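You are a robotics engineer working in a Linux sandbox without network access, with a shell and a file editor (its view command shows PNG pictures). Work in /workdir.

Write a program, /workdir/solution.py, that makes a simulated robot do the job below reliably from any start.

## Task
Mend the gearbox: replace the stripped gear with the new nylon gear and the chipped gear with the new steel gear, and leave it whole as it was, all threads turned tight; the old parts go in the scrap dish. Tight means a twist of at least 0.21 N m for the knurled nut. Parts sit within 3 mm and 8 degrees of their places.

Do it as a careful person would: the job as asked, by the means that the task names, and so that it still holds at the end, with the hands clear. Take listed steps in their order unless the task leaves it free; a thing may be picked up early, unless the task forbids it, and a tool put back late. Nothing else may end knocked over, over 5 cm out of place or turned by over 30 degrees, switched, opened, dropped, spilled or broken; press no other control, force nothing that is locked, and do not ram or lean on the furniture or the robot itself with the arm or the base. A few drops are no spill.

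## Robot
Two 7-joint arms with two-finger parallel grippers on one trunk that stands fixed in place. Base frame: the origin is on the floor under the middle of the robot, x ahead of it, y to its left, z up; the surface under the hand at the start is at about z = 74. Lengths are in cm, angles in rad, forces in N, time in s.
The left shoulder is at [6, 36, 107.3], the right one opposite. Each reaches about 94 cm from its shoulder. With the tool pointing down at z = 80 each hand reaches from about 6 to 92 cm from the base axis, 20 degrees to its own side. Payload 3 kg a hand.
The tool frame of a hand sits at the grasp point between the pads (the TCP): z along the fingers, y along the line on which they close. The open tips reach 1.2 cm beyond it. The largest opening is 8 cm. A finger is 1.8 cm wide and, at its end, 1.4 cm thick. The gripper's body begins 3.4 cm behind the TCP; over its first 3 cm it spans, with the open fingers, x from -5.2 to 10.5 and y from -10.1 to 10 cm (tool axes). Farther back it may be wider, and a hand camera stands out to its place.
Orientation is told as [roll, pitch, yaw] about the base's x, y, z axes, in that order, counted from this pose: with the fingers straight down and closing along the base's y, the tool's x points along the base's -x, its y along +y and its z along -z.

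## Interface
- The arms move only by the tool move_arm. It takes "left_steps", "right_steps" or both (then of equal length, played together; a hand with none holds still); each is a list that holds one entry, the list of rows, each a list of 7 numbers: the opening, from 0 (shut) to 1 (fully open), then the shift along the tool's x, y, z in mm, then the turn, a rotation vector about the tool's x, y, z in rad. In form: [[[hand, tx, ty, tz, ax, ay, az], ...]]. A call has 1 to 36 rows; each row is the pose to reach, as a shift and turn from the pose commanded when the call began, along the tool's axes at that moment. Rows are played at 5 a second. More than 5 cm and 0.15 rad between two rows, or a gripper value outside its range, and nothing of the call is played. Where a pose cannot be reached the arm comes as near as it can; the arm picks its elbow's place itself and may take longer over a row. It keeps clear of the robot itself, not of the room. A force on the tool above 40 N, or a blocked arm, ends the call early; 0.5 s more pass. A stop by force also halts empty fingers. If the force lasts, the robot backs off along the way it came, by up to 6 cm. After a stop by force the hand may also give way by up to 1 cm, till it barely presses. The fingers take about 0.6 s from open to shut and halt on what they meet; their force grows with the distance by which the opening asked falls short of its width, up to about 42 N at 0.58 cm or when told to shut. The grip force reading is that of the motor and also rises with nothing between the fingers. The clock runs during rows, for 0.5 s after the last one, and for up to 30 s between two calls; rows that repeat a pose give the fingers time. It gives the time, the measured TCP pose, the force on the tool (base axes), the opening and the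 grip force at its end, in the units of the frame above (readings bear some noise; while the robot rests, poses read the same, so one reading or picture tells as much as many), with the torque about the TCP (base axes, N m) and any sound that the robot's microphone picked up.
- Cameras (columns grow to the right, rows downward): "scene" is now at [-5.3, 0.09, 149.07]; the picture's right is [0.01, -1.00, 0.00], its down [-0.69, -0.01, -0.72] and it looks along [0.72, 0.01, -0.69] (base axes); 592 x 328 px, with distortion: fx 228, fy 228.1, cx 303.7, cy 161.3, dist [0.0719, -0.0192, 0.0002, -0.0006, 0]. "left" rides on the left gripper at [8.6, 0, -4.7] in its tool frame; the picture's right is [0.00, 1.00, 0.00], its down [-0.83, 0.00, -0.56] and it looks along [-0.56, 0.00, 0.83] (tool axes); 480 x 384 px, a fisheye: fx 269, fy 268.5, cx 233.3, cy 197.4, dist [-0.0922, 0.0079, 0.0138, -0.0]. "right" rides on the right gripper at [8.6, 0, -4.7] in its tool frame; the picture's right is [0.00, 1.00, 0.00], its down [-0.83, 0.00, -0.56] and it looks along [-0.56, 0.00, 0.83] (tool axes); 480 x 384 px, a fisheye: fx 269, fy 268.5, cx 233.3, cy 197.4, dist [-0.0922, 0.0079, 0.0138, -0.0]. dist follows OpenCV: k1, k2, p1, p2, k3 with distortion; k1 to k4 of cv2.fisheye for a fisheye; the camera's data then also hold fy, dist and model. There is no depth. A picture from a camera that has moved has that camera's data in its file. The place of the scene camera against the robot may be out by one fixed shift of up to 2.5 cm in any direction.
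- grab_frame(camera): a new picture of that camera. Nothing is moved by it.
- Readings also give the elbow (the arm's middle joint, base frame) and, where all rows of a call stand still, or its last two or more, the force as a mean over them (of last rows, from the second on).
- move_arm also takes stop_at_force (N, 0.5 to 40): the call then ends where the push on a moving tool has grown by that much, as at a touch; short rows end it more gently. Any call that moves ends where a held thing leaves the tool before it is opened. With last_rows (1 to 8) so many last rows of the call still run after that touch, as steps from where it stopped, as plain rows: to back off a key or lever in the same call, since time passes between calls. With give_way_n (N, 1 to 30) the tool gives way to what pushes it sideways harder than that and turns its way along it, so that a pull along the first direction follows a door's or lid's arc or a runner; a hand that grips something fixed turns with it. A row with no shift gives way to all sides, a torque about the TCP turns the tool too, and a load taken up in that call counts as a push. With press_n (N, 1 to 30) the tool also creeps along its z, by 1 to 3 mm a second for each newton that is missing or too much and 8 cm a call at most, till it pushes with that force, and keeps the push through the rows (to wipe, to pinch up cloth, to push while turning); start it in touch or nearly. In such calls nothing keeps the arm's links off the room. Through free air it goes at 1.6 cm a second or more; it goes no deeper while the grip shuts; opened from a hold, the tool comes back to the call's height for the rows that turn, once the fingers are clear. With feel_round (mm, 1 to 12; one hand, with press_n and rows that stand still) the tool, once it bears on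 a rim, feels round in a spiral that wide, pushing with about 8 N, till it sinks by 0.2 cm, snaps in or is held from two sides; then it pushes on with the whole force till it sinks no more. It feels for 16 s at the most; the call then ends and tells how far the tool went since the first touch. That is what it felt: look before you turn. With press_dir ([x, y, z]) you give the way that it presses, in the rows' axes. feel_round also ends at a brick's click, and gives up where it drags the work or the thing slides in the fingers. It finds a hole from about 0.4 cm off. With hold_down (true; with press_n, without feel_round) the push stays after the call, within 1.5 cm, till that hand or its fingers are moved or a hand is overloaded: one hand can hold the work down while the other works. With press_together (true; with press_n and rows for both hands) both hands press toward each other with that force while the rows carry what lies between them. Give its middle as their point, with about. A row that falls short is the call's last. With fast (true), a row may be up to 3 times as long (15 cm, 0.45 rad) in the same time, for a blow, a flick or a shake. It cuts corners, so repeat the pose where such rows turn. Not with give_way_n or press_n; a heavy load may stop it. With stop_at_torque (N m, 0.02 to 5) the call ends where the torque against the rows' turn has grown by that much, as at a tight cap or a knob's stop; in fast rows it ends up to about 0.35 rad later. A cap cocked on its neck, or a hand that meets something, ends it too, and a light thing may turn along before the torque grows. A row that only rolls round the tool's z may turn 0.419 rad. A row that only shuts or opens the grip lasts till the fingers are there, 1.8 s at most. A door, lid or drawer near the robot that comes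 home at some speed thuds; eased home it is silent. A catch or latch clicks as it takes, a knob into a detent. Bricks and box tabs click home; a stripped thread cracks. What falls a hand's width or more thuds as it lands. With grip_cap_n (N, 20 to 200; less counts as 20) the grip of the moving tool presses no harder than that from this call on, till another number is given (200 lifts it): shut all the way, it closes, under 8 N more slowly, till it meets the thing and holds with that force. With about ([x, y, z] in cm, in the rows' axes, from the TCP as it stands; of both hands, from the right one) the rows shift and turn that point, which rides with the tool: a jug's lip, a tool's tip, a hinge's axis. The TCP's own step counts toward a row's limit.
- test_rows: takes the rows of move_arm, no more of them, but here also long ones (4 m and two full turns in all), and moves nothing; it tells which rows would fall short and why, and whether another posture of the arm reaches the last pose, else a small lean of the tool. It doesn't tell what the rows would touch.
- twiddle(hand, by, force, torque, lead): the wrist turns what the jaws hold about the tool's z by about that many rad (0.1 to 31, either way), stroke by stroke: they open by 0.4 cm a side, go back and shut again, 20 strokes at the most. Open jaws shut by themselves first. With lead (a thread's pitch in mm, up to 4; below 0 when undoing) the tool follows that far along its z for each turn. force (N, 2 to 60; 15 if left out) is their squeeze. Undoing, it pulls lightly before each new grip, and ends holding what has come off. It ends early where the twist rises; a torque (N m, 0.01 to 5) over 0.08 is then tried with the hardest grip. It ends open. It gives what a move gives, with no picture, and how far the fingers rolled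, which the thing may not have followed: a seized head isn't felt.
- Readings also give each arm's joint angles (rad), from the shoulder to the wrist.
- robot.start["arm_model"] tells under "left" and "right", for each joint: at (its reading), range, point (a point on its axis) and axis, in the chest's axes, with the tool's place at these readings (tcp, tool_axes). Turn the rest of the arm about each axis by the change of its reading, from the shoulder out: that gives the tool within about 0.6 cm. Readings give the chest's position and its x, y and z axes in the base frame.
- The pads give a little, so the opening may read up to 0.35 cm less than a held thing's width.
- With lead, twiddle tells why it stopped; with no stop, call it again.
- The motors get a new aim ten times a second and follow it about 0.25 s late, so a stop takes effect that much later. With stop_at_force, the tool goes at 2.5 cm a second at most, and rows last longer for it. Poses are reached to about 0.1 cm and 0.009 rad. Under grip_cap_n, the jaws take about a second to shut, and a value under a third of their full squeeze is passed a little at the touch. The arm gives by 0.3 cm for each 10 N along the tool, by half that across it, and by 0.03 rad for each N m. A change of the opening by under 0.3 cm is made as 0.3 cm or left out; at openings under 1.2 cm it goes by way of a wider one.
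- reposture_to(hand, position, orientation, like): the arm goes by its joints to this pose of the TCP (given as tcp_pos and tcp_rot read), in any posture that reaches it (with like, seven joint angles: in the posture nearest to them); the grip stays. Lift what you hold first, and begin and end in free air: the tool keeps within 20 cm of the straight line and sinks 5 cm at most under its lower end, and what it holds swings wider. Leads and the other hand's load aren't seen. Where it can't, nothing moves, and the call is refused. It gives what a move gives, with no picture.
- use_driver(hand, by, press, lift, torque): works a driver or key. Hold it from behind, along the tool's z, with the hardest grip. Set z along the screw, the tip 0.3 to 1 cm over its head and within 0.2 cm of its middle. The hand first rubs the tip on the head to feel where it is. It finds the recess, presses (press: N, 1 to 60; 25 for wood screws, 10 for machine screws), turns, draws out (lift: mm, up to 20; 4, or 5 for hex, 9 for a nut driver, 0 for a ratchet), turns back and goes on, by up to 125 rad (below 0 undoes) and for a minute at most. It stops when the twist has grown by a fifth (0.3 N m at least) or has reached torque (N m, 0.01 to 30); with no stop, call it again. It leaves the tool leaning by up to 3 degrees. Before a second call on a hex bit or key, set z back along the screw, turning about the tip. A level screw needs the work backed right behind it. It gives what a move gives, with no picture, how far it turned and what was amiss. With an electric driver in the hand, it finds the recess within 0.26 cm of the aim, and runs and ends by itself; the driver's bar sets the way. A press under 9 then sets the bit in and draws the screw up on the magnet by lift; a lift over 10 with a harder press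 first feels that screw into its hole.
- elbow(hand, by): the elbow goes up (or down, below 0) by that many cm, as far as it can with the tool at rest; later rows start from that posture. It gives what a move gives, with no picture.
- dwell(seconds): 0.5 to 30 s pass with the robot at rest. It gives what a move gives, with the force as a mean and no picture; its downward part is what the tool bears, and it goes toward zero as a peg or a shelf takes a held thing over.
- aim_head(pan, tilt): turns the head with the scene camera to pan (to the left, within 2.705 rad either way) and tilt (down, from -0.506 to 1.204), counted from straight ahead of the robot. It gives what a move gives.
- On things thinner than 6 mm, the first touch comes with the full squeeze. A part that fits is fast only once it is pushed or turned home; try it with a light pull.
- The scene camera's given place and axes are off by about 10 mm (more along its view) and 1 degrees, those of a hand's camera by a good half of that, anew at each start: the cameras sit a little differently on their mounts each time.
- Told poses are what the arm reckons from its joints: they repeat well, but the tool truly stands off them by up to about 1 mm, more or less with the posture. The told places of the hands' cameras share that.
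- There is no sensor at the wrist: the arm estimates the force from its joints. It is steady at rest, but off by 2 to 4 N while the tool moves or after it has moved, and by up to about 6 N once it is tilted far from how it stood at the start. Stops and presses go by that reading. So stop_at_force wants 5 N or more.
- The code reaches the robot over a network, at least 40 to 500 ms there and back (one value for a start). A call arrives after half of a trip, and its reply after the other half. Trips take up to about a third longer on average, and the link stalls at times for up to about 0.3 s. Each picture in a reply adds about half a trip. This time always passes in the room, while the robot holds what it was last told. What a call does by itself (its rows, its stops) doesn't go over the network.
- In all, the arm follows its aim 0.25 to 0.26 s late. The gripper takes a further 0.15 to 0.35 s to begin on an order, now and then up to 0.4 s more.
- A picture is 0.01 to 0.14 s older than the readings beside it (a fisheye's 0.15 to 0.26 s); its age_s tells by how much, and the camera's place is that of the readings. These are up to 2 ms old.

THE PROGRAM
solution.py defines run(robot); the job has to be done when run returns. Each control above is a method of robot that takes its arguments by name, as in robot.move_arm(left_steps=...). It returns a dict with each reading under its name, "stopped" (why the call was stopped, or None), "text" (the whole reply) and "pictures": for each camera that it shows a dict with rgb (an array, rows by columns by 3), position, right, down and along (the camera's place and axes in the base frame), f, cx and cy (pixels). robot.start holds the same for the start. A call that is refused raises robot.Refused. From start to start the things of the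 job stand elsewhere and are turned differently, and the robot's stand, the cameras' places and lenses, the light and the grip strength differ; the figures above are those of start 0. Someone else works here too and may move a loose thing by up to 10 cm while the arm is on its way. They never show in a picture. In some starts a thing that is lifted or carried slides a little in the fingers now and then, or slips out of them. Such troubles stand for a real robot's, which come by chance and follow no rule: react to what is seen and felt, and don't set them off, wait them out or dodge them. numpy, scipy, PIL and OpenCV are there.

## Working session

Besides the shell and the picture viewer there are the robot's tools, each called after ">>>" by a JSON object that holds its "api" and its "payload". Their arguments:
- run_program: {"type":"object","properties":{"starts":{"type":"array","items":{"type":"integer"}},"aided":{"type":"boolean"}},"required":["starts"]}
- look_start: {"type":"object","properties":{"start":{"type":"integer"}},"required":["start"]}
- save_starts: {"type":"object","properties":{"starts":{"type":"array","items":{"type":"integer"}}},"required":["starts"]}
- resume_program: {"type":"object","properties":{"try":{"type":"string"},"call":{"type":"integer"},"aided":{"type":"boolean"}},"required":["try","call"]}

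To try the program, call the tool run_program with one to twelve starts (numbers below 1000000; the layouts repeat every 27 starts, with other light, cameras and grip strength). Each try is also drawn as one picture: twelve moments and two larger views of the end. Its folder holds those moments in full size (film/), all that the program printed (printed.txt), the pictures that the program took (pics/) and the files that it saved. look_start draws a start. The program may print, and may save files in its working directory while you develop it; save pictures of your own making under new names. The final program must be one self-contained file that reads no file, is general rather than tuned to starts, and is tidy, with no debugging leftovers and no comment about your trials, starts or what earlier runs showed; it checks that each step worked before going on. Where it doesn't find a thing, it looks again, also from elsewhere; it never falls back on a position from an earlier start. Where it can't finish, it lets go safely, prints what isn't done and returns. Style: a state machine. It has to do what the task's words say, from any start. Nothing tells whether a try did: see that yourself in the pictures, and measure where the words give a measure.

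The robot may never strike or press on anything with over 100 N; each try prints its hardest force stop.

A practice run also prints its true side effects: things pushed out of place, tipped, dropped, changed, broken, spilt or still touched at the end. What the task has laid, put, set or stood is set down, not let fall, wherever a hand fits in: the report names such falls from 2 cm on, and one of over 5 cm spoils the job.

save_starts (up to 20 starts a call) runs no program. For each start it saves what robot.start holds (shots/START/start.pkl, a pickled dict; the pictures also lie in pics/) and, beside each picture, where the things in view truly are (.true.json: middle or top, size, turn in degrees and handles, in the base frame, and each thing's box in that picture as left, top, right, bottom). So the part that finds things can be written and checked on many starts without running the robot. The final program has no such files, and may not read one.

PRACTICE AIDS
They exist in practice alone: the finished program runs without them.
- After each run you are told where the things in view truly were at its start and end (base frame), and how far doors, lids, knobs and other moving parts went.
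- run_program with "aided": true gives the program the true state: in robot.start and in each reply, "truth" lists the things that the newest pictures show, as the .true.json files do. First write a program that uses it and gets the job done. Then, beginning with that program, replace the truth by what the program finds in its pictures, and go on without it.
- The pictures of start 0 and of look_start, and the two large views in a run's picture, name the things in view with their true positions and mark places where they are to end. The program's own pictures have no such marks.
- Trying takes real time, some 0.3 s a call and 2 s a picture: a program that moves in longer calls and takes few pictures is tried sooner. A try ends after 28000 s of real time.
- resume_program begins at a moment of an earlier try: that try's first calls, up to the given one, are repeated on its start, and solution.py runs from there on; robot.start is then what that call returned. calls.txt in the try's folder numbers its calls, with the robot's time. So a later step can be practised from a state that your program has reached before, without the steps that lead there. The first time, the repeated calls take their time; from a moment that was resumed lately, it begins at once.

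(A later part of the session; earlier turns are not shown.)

>>> {"api": "run_program", "payload": {"starts": [132,133,134,135,136,137]}}

```text
start 132: the program ran to its end; ended at 697 s after 380 calls; force stops 0; side effects: none; picture: runs/052_start132/film.png
truly, at the start (base frame, cm): gear case middle [60.9, -12.8, 79.6], turned -38.0 degrees; nylon gear middle [49.6, 11.4, 75.9], turned -70.0 degrees; steel gear middle [56.5, 23.3, 75.4], turned -90.0 degrees; gearbox cover middle [65.2, -16.7, 81.2], turned -38.0 degrees; knurled nut middle [66.5, -18.1, 84.7], turned -38.0 degrees; scrap top [63.0, -33.0, 74.4], turned -90.0 degrees; leaflet middle [86.1, 2.8, 87.3], turned -90.0 degrees; scrap dish middle [63.0, -33.0, 75.1], turned -90.0 degrees
truly, at the end (base frame, cm): gear case middle [60.9, -12.8, 79.6], turned -38.0 degrees; nylon gear middle [62.9, -15.4, 78.9], turned -97.0 degrees; steel gear middle [66.5, -18.2, 80.1], turned -127.0 degrees; gearbox cover middle [65.2, -16.7, 81.2], turned -38.0 degrees; knurled nut middle [66.5, -18.1, 84.7], turned 12.0 degrees; stripped gear middle [66.2, -35.2, 76.3], turned -101.0 degrees; chipped gear middle [59.9, -32.9, 75.8], turned -44.0 degrees; scrap top [63.0, -33.0, 74.4], turned -90.0 degrees; scrap dish middle [63.0, -33.0, 75.1], turned -90.0 degrees
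The nut has taken a twist of 0.36 N m.
The gearbox is mended.

start 133: the program ran to its end; ended at 813 s after 424 calls; force stops 0; side effects: none; picture: runs/052_start133/film.png
truly, at the start (base frame, cm): gear case middle [80.7, -0.5, 79.6], turned -121.0 degrees; nylon gear middle [68.3, 25.5, 75.9], turned -85.0 degrees; steel gear middle [78.6, 33.8, 75.4], turned -100.0 degrees; gearbox cover middle [77.3, -5.2, 81.2], turned -121.0 degrees; knurled nut middle [76.0, -6.6, 84.7], turned -121.0 degrees; scrap top [73.0, -28.0, 74.4], turned -90.0 degrees; scrap dish middle [73.0, -28.0, 75.1], turned -90.0 degrees
truly, at the end (base frame, cm): gear case middle [80.6, -0.6, 79.6], turned -122.0 degrees; steel gear middle [75.9, -6.6, 80.1], turned -143.0 degrees; gearbox cover middle [77.2, -5.2, 81.2], turned -122.0 degrees; knurled nut middle [75.9, -6.7, 84.7], turned -67.0 degrees; stripped gear middle [76.2, -30.3, 76.3], turned -95.0 degrees; chipped gear middle [69.9, -28.0, 75.8], turned -136.0 degrees; scrap top [73.0, -28.0, 74.4], turned -90.0 degrees
The nut has taken a twist of 0.40 N m.
The gearbox is mended.

start 134: the program ran to its end; ended at 856 s after 426 calls; force stops 0; side effects: none; picture: runs/052_start134/film.png
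truly, at the start (base frame, cm): gear case middle [70.1, 21.8, 79.6], turned -91.0 degrees; nylon gear middle [58.3, 26.5, 75.9], turned -73.0 degrees; steel gear middle [61.0, 35.1, 75.4], turned -77.0 degrees; gearbox cover middle [69.5, 16.1, 81.2], turned -91.0 degrees; knurled nut middle [69.2, 14.2, 84.7], turned -91.0 degrees; scrap top [60.2, -6.6, 74.4], turned -174.0 degrees; scrap dish middle [60.2, -6.6, 75.1], turned -174.0 degrees; leaflet middle [93.6, 6.1, 87.3], turned -101.0 degrees
truly, at the end (base frame, cm): gear case middle [70.0, 21.8, 79.6], turned -92.0 degrees; gearbox cover middle [69.3, 16.1, 81.2], turned -92.0 degrees; knurled nut middle [69.0, 14.2, 84.7], turned -44.0 degrees; stripped gear middle [58.4, -10.0, 76.3], turned -86.0 degrees; chipped gear middle [59.9, -3.5, 75.8], turned -93.0 degrees; scrap top [60.2, -6.6, 74.4], turned -174.0 degrees
The nut has taken a twist of 0.46 N m.
The gearbox is mended.

start 135: the program ran to its end; ended at 900 s after 451 calls; force stops 0; side effects: none; picture: runs/052_start135/film.png
truly, at the start (base frame, cm): gear case middle [76.2, 20.3, 79.6], turned -73.0 degrees; nylon gear middle [61.9, 13.2, 75.9], turned -80.0 degrees; steel gear middle [70.5, 39.1, 75.4], turned -95.0 degrees; gearbox cover middle [77.5, 14.6, 81.2], turned -73.0 degrees; knurled nut middle [77.8, 12.7, 84.7], turned -73.0 degrees; scrap top [68.0, -23.0, 74.4], turned -90.0 degrees; scrap dish middle [68.0, -23.0, 75.1], turned -90.0 degrees
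truly, at the end (base frame, cm): gear case middle [76.2, 20.3, 79.6], turned -73.0 degrees; gearbox cover middle [77.4, 14.6, 81.2], turned -73.0 degrees; knurled nut middle [77.7, 12.7, 84.7], turned -22.0 degrees; stripped gear middle [71.5, -25.1, 76.3], turned -79.0 degrees; chipped gear middle [65.0, -22.9, 75.8], turned -107.0 degrees; scrap top [68.0, -23.0, 74.4], turned -90.0 degrees; scrap dish middle [68.0, -23.0, 75.1], turned -90.0 degrees
REMOVE_COVER: the cover slipped out of the fingers
The nut has taken a twist of 0.34 N m.
The gearbox is mended.

start 136: the program ran to its end; ended at 754 s after 432 calls; force stops 0; side effects: none; picture: runs/052_start136/film.png
truly, at the start (base frame, cm): gear case middle [69.2, -6.1, 79.6], turned -113.0 degrees; nylon gear middle [58.7, 15.2, 75.9], turned -125.0 degrees; steel gear middle [67.5, 23.9, 75.4], turned -85.0 degrees; gearbox cover middle [66.6, -11.3, 81.2], turned -113.0 degrees; knurled nut middle [65.5, -12.9, 84.7], turned -113.0 degrees; scrap top [68.0, -33.0, 74.4], turned -90.0 degrees; scrap dish middle [68.0, -33.0, 75.1], turned -90.0 degrees
truly, at the end (base frame, cm): gear case middle [69.2, -6.2, 79.6], turned -113.0 degrees; nylon gear middle [67.3, -8.8, 78.9], turned -140.0 degrees; steel gear middle [65.6, -13.0, 80.1], turned -135.0 degrees; gearbox cover middle [66.6, -11.3, 81.2], turned -113.0 degrees; knurled nut middle [65.5, -12.9, 84.7], turned -62.0 degrees; stripped gear middle [71.2, -35.3, 76.3], turned 169.0 degrees; chipped gear middle [64.9, -33.1, 75.8], turned -135.0 degrees; scrap top [68.0, -33.0, 74.4], turned -90.0 degrees; scrap dish middle [68.0, -33.0, 75.1], turned -90.0 degrees
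The nut has taken a twist of 0.32 N m.
The gearbox is mended.

start 137: the program ran to its end; ended at 800 s after 427 calls; force stops 0; side effects: none; picture: runs/052_start137/film.png
truly, at the start (base frame, cm): gear case middle [71.3, 2.0, 79.6], turned -129.0 degrees; nylon gear middle [57.9, 23.0, 75.9], turned -93.0 degrees; steel gear middle [80.2, 33.5, 75.4], turned -103.0 degrees; gearbox cover middle [67.3, -2.1, 81.2], turned -129.0 degrees; knurled nut middle [65.8, -3.4, 84.7], turned -129.0 degrees; scrap top [68.0, -23.0, 74.4], turned -90.0 degrees; scrap dish middle [68.0, -23.0, 75.1], turned -90.0 degrees
truly, at the end (base frame, cm): gear case middle [71.2, 2.0, 79.6], turned -130.0 degrees; nylon gear middle [68.6, 0.1, 78.9], turned -65.0 degrees; steel gear middle [65.7, -3.4, 80.1], turned -92.0 degrees; gearbox cover middle [67.1, -2.1, 81.2], turned -130.0 degrees; knurled nut middle [65.7, -3.4, 84.7], turned -90.0 degrees; stripped gear middle [71.4, -25.2, 76.3], turned -122.0 degrees; chipped gear middle [64.8, -23.0, 75.8], turned -146.0 degrees; scrap top [68.0, -23.0, 74.4], turned -90.0 degrees; scrap dish middle [68.0, -23.0, 75.1], turned -90.0 degrees
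SCRAP_STRIPPED_GEAR: the stripped gear slipped out of the fingers
SCRAP_STRIPPED_GEAR: the stripped gear slipped out of the fingers
The nut has taken a twist of 0.31 N m.
The gearbox is mended.
```

```bash
cd /workdir && md5sum solution.py; for s in 135 137; do ls runs/052_start$s/pics | grep png | tr '\n' ' '; echo; done
```

```text
2ad127971e3af9c870223ce3f9a9f036  solution.py
000_left.png 000_right.png 000_scene.png 004_left.png 006_left.png 009_right.png 011_right.png 014_left.png 016_left.png 019_left.png 021_left.png 024_left.png 026_left.png 141_left.png 144_left.png 151_left.png 156_left.png 163_left.png 165_left.png 167_left.png 170_left.png 176_left.png 181_left.png 188_left.png 194_left.png 197_left.png 205_right.png 207_right.png 209_right.png 212_right.png 214_right.png 216_right.png 218_right.png 220_right.png 222_right.png 225_right.png 227_right.png 232_right.png 235_right.png 237_right.png 244_right.png 246_right.png 249_left.png 255_left.png 258_left.png 266_right.png 271_right.png 274_right.png 276_right.png 283_right.png 285_right.png 288_left.png 290_left.png 296_left.png 299_left.png 306_left.png 308_left.png 310_left.png 316_left.png 319_left.png 327_left.png 329_left.png 332_left.png 337_left.png 340_left.png 348_left.png 351_left.png 353_left.png 358_left.png 361_left.png 368_left.png 370_left.png 493_left.png 496_right.png 499_right.png 501_right.png 
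000_left.png 000_right.png 000_scene.png 004_left.png 006_left.png 009_right.png 011_right.png 014_right.png 016_right.png 018_right.png 021_right.png 023_right.png 026_right.png 139_right.png 142_right.png 149_right.png 154_right.png 158_right.png 164_right.png 170_right.png 173_right.png 176_right.png 182_right.png 184_right.png 186_right.png 192_right.png 199_right.png 202_right.png 204_right.png 206_right.png 211_right.png 218_right.png 220_right.png 222_right.png 224_right.png 230_right.png 233_right.png 235_right.png 243_right.png 245_right.png 248_left.png 250_left.png 252_left.png 255_left.png 257_left.png 259_left.png 261_left.png 266_left.png 270_left.png 278_left.png 280_left.png 282_left.png 288_left.png 291_left.png 300_left.png 303_right.png 305_right.png 310_right.png 314_right.png 322_right.png 324_right.png 326_right.png 332_right.png 335_right.png 342_right.png 344_right.png 469_right.png 471_right.png 473_right.png 475_right.png 
```

>>> {"api": "run_program", "payload": {"starts": [138,139,140,141,142,143]}}

```text
start 138: the program ran to its end; ended at 793 s after 419 calls; force stops 0; side effects: none; picture: runs/053_start138/film.png
truly, at the start (base frame, cm): gear case middle [77.0, 11.5, 79.6], turned -127.0 degrees; nylon gear middle [53.0, 13.5, 75.9], turned -130.0 degrees; steel gear middle [72.8, 29.2, 75.4], turned -105.0 degrees; gearbox cover middle [73.1, 7.2, 81.2], turned -127.0 degrees; knurled nut middle [71.7, 5.9, 84.7], turned -127.0 degrees; scrap top [69.7, -17.6, 74.4], turned -125.0 degrees; scrap dish middle [69.7, -17.6, 75.1], turned -125.0 degrees
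truly, at the end (base frame, cm): gear case middle [76.9, 11.5, 79.6], turned -129.0 degrees; gearbox cover middle [73.0, 7.3, 81.2], turned -128.0 degrees; knurled nut middle [71.5, 6.0, 84.7], turned -81.0 degrees; stripped gear middle [71.1, -21.3, 76.3], turned 148.0 degrees; chipped gear middle [67.1, -15.8, 75.8], turned 144.0 degrees; scrap top [69.7, -17.6, 74.4], turned -125.0 degrees
The nut has taken a twist of 0.51 N m.
The gearbox is mended.

start 139: the program ran to its end; ended at 827 s after 405 calls; force stops 0; side effects: none; picture: runs/053_start139/film.png
truly, at the start (base frame, cm): gear case middle [68.2, -9.1, 79.6], turned -67.0 degrees; nylon gear middle [51.6, 9.7, 75.9], turned -81.0 degrees; steel gear middle [75.4, 25.0, 75.4], turned -99.0 degrees; gearbox cover middle [70.0, -14.5, 81.2], turned -67.0 degrees; knurled nut middle [70.5, -16.4, 84.7], turned -67.0 degrees; scrap top [68.0, -33.0, 74.4], turned -90.0 degrees; scrap dish middle [68.0, -33.0, 75.1], turned -90.0 degrees
truly, at the end (base frame, cm): gear case middle [68.2, -9.1, 79.6], turned -67.0 degrees; steel gear middle [70.5, -16.4, 80.1], turned -105.0 degrees; gearbox cover middle [70.0, -14.6, 81.2], turned -67.0 degrees; knurled nut middle [70.4, -16.4, 84.7], turned -15.0 degrees; stripped gear middle [71.2, -35.3, 76.3], turned -101.0 degrees; chipped gear middle [64.8, -33.1, 75.8], turned -43.0 degrees; scrap top [68.0, -33.0, 74.4], turned -90.0 degrees; scrap dish middle [68.0, -33.0, 75.1], turned -90.0 degrees
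The nut has taken a twist of 0.39 N m.
The gearbox is mended.

start 140: the program ran to its end; ended at 853 s after 443 calls; force stops 0; side effects: none; picture: runs/053_start140/film.png
truly, at the start (base frame, cm): gear case middle [75.1, -7.3, 79.6], turned -48.0 degrees; nylon gear middle [74.7, 13.2, 75.9], turned -107.0 degrees; steel gear middle [70.1, 26.2, 75.4], turned -79.0 degrees; gearbox cover middle [78.6, -11.9, 81.2], turned -48.0 degrees; knurled nut middle [79.7, -13.5, 84.7], turned -48.0 degrees; scrap top [73.0, -33.0, 74.4], turned -90.0 degrees; scrap dish middle [73.0, -33.0, 75.1], turned -90.0 degrees
truly, at the end (base frame, cm): gear case middle [75.1, -7.3, 79.6], turned -48.0 degrees; steel gear middle [79.6, -13.5, 80.1], turned -139.0 degrees; gearbox cover middle [78.5, -11.9, 81.2], turned -48.0 degrees; knurled nut middle [79.6, -13.6, 84.7], turned 1.0 degrees; stripped gear middle [76.2, -35.3, 76.3], turned -102.0 degrees; chipped gear middle [69.8, -33.0, 75.8], turned -47.0 degrees; scrap top [73.0, -33.0, 74.4], turned -90.0 degrees
FIT_STEEL_GEAR: the fingers missed the steel gear
The nut has taken a twist of 0.35 N m.
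The gearbox is mended.

start 141: the program ran to its end; ended at 853 s after 491 calls; force stops 0; side effects: none; picture: runs/053_start141/film.png
truly, at the start (base frame, cm): gear case middle [74.1, 35.1, 79.6], turned -72.0 degrees; nylon gear middle [58.9, 26.7, 75.9], turned -78.0 degrees; steel gear middle [64.9, 38.7, 75.4], turned -69.0 degrees; gearbox cover middle [75.4, 29.5, 81.2], turned -72.0 degrees; knurled nut middle [75.7, 27.6, 84.7], turned -72.0 degrees; scrap top [70.4, 4.1, 74.4], turned -86.0 degrees; scrap dish middle [70.4, 4.1, 75.1], turned -86.0 degrees; leaflet middle [95.6, 9.7, 87.3], turned -89.0 degrees
truly, at the end (base frame, cm): gear case middle [74.1, 35.1, 79.6], turned -73.0 degrees; gearbox cover middle [75.3, 29.5, 81.2], turned -72.0 degrees; knurled nut middle [75.6, 27.5, 84.7], turned -17.0 degrees; stripped gear middle [73.3, 6.4, 76.3], turned -99.0 degrees; chipped gear middle [67.1, 3.9, 75.8], turned -74.0 degrees; scrap top [70.4, 4.1, 74.4], turned -86.0 degrees
The nut has taken a twist of 0.52 N m.
The gearbox is mended.

start 142: the program ran to its end; ended at 864 s after 504 calls; force stops 0; side effects: none; picture: runs/053_start142/film.png
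truly, at the start (base frame, cm): gear case middle [56.1, -1.0, 79.6], turned -124.0 degrees; nylon gear middle [65.2, 21.7, 75.9], turned -61.0 degrees; steel gear middle [54.3, 30.0, 75.4], turned -102.0 degrees; gearbox cover middle [52.5, -5.5, 81.2], turned -124.0 degrees; knurled nut middle [51.2, -6.9, 84.7], turned -124.0 degrees; scrap top [63.0, -28.0, 74.4], turned -90.0 degrees; scrap dish middle [63.0, -28.0, 75.1], turned -90.0 degrees
truly, at the end (base frame, cm): gear case middle [56.1, -1.1, 79.6], turned -124.0 degrees; nylon gear middle [53.7, -3.2, 78.9], turned -122.0 degrees; steel gear middle [51.2, -6.9, 80.1], turned -169.0 degrees; gearbox cover middle [52.5, -5.5, 81.2], turned -124.0 degrees; knurled nut middle [51.1, -6.9, 84.7], turned -64.0 degrees; stripped gear middle [66.3, -30.2, 76.3], turned -106.0 degrees; chipped gear middle [59.9, -28.2, 75.8], turned -149.0 degrees; scrap top [63.0, -28.0, 74.4], turned -90.0 degrees; scrap dish middle [63.0, -28.0, 75.1], turned -90.0 degrees
FIT_COVER: the fingers missed the cover
The nut has taken a twist of 0.39 N m.
The gearbox is mended.

start 143: the program ran to its end; ended at 755 s after 395 calls; force stops 0; side effects: none; picture: runs/053_start143/film.png
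truly, at the start (base frame, cm): gear case middle [64.0, -4.9, 79.6], turned -99.0 degrees; nylon gear middle [78.4, 10.7, 75.9], turned -66.0 degrees; steel gear middle [80.5, 19.6, 75.4], turned -102.0 degrees; gearbox cover middle [62.6, -10.5, 81.2], turned -99.0 degrees; knurled nut middle [62.0, -12.3, 84.7], turned -99.0 degrees; scrap top [73.0, -28.0, 74.4], turned -90.0 degrees; scrap dish middle [73.0, -28.0, 75.1], turned -90.0 degrees
truly, at the end (base frame, cm): gear case middle [64.0, -5.0, 79.6], turned -100.0 degrees; nylon gear middle [62.7, -7.9, 78.9], turned 0.0 degrees; steel gear middle [61.9, -12.4, 80.1], turned -151.0 degrees; gearbox cover middle [62.6, -10.6, 81.2], turned -100.0 degrees; knurled nut middle [61.9, -12.4, 84.7], turned -56.0 degrees; stripped gear middle [76.2, -30.2, 76.3], turned -90.0 degrees; chipped gear middle [69.7, -28.0, 75.8], turned -135.0 degrees; scrap top [73.0, -28.0, 74.4], turned -90.0 degrees
The nut has taken a twist of 0.39 N m.
The gearbox is mended.
```

```bash
cd /workdir && python3 - <<'EOF'
import glob,cv2,numpy as np,os,subprocess
def pics(s):
    d=glob.glob(f'runs/05[23]_start{s}')[0]
    return [f for f in sorted(glob.glob(d+'/pics/*.png')) if 'scene' not in f]
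def tile(items,out,n,sc):
    ims=[]
    for s,f in items:
        im=cv2.resize(cv2.imread(f)[::-1,::-1].copy(),None,fx=sc,fy=sc,interpolation=cv2.INTER_CUBIC)
        cv2.putText(im,f'{s} {os.path.basename(f)}',(5,18),0,0.55,(0,255,255),2); ims.append(im)
    while len(ims)%n: ims.append(ims[0]*0)
    cv2.imwrite(out,np.vstack([np.hstack(ims[i:i+n]) for i in range(0,len(ims),n)]))
items=[]
for s in (133,134,135,138,139,140,141):
    P=pics(s); num=[int(os.path.basename(f)[:3]) for f in P]
    gaps=[i for i in range(len(num)-1) if num[i+1]-num[i]>60]; g=gaps[-1]
    items+=[(s,P[g-10]),(s,P[g+1])]
tile(items,'/tmp/open.png',4,0.8)
A='runs/052_start135/pics/';B='runs/052_start137/pics/'
tile([(135,A+f'{n}_left.png') for n in (151,156,163,165)]+[(137,B+f'{n}_right.png') for n in (186,192,199,202,206,211,218,220)],'/tmp/slips.png',4,0.8)
for s in (140,142): print(s,' '.join(os.path.basename(f)[:-4] for f in pics(s)))
EOF
```

```text
140 000_left 000_right 003_left 006_left 008_right 011_right 014_right 016_right 018_right 021_right 023_right 026_right 137_right 140_right 147_right 152_right 156_right 162_right 168_right 171_right 173_right 176_right 182_right 184_right 186_right 192_right 195_right 197_right 204_right 206_right 210_left 212_left 214_left 216_left 218_left 220_left 226_left 229_left 237_right 239_right 244_right 248_right 256_right 260_left 269_left 271_left 273_left 276_left 278_left 280_left 282_left 287_left 291_left 298_right 300_right 306_right 309_right 316_right 318_right 321_right 326_right 329_right 337_right 339_right 342_right 347_right 350_right 357_right 359_right 486_right 488_right 490_right 492_right
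142 000_left 000_right 003_left 006_left 008_right 011_right 014_right 016_right 018_right 021_right 023_right 026_right 138_right 141_right 149_right 154_right 158_right 164_right 170_right 173_right 176_right 182_right 184_right 186_right 192_right 195_right 197_right 204_right 206_right 210_left 212_left 214_left 216_left 218_left 220_left 223_left 228_left 231_left 239_left 241_left 243_left 248_left 252_left 260_left 264_right 266_right 274_right 277_right 279_right 281_right 283_right 285_right 287_right 289_right 292_right 294_right 296_right 301_right 304_right 313_right 315_right 317_right 322_right 326_right 333_right 335_right 548_right 550_right 552_right 554_right
```

View /tmp/open.png

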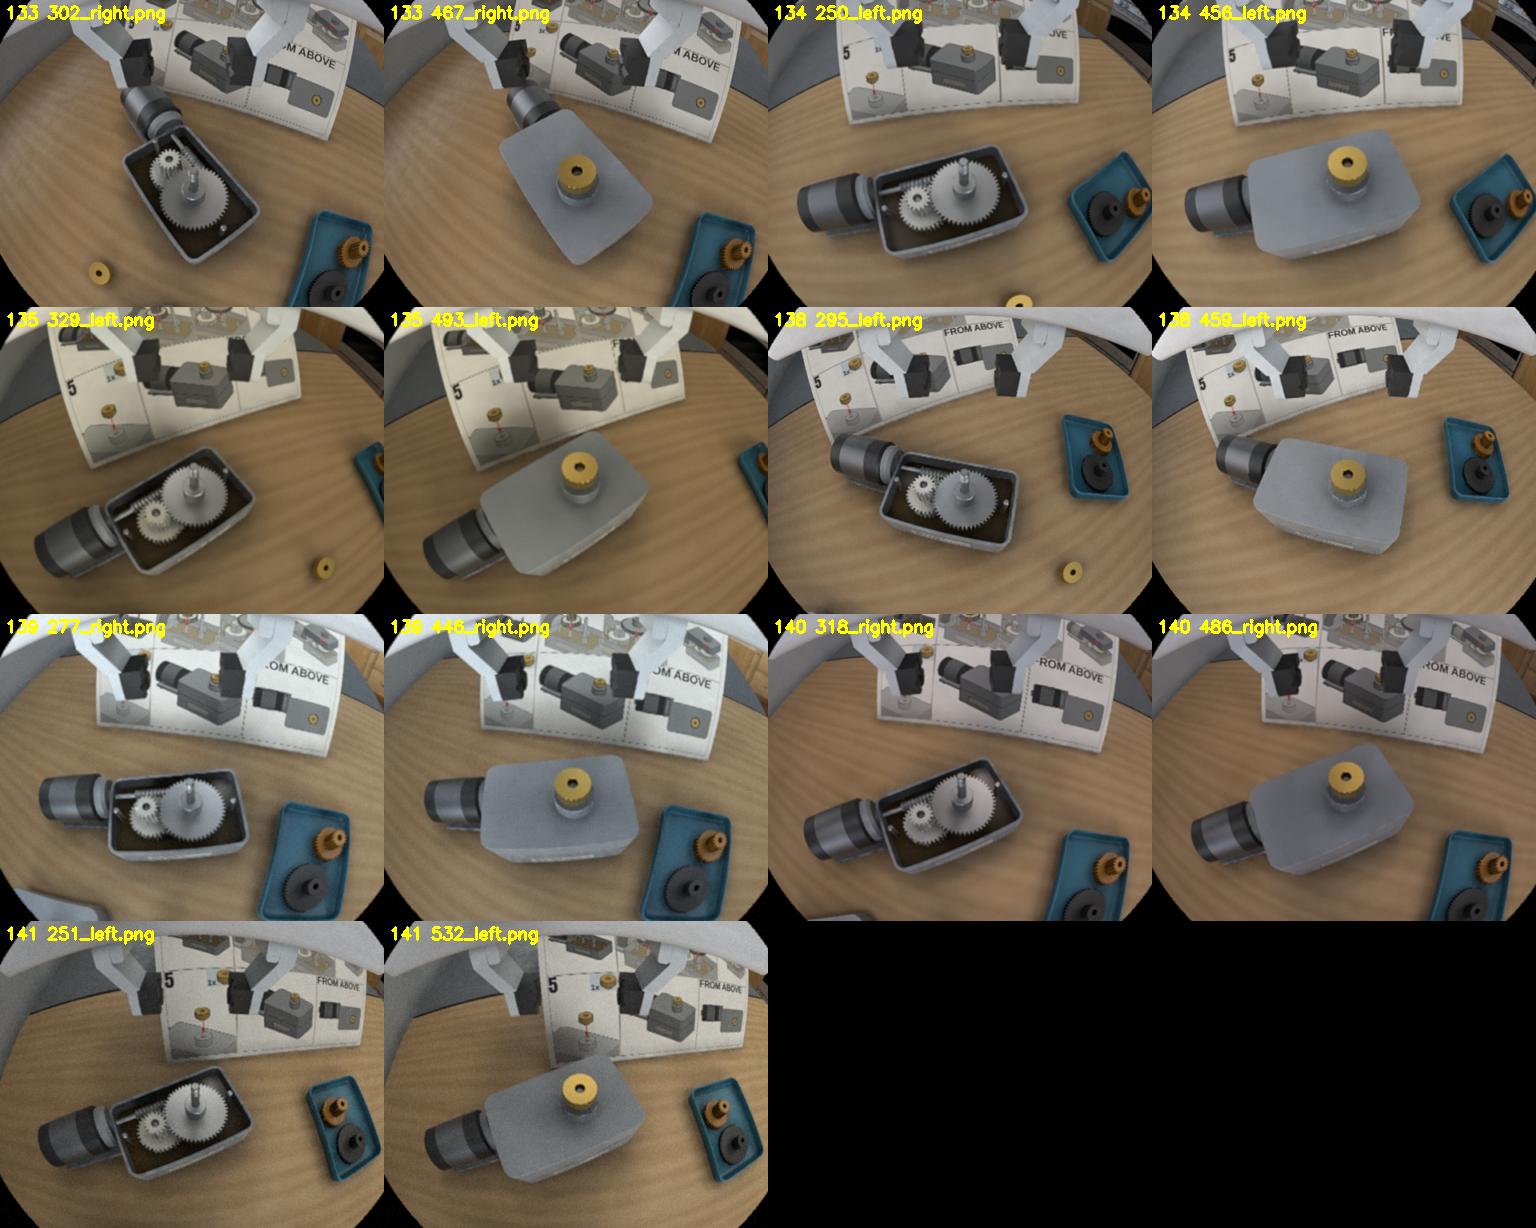

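View /tmp/slips.png

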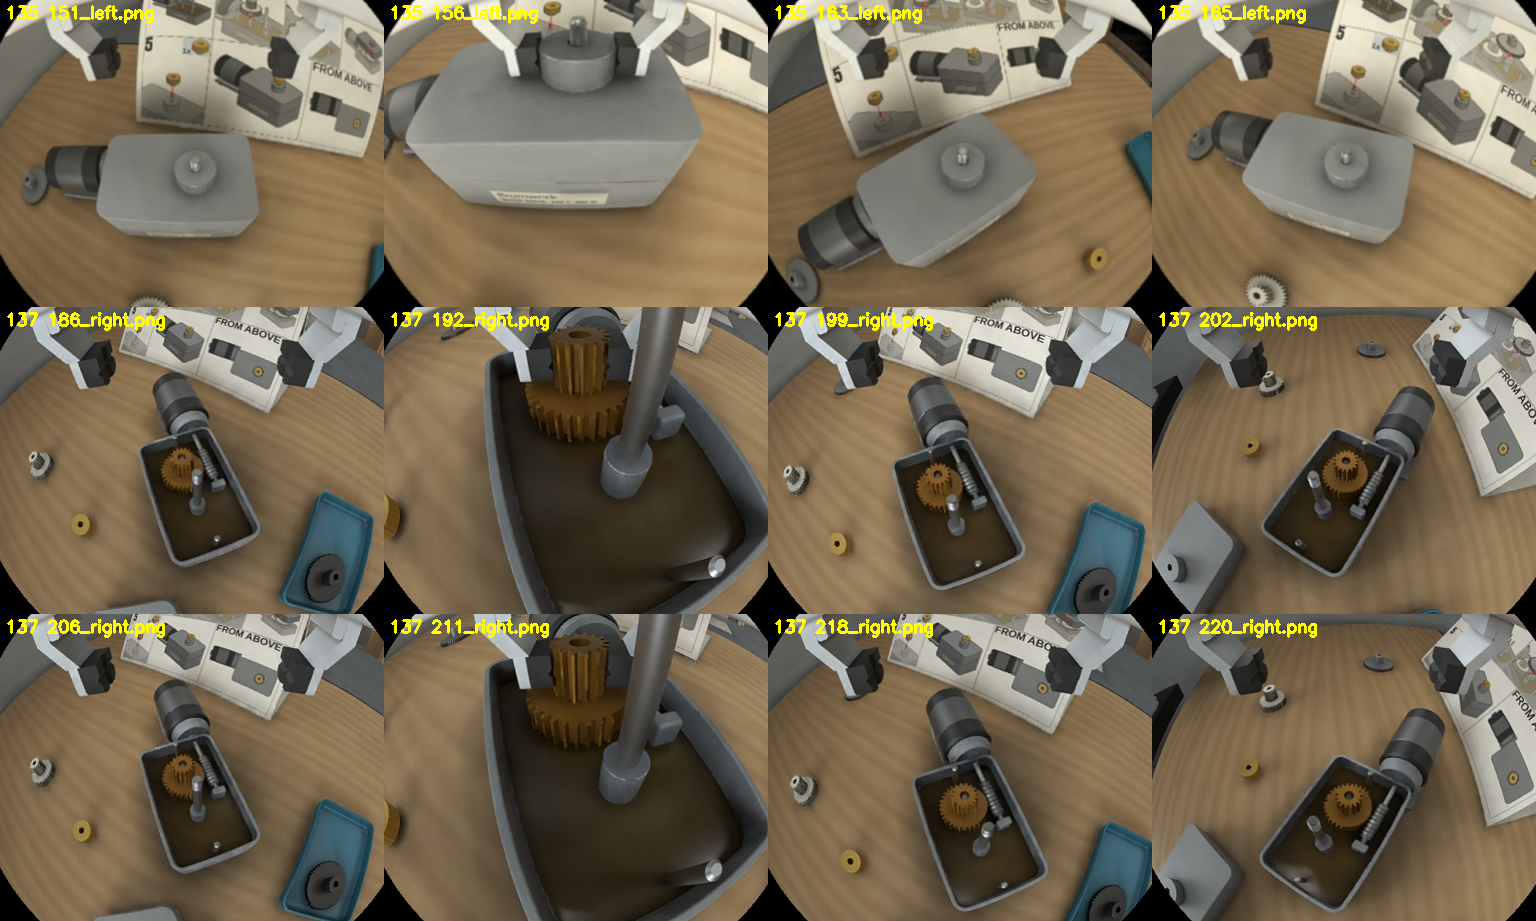

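```bash
cd /workdir && md5sum solution.py runs/052_start132/solution.py runs/053_start143/solution.py && python3 -c "import ast;ast.parse(open('solution.py').read());print('ok')"
```

```text
2ad127971e3af9c870223ce3f9a9f036  solution.py
2ad127971e3af9c870223ce3f9a9f036  runs/052_start132/solution.py
2ad127971e3af9c870223ce3f9a9f036  runs/053_start143/solution.py
ok
```

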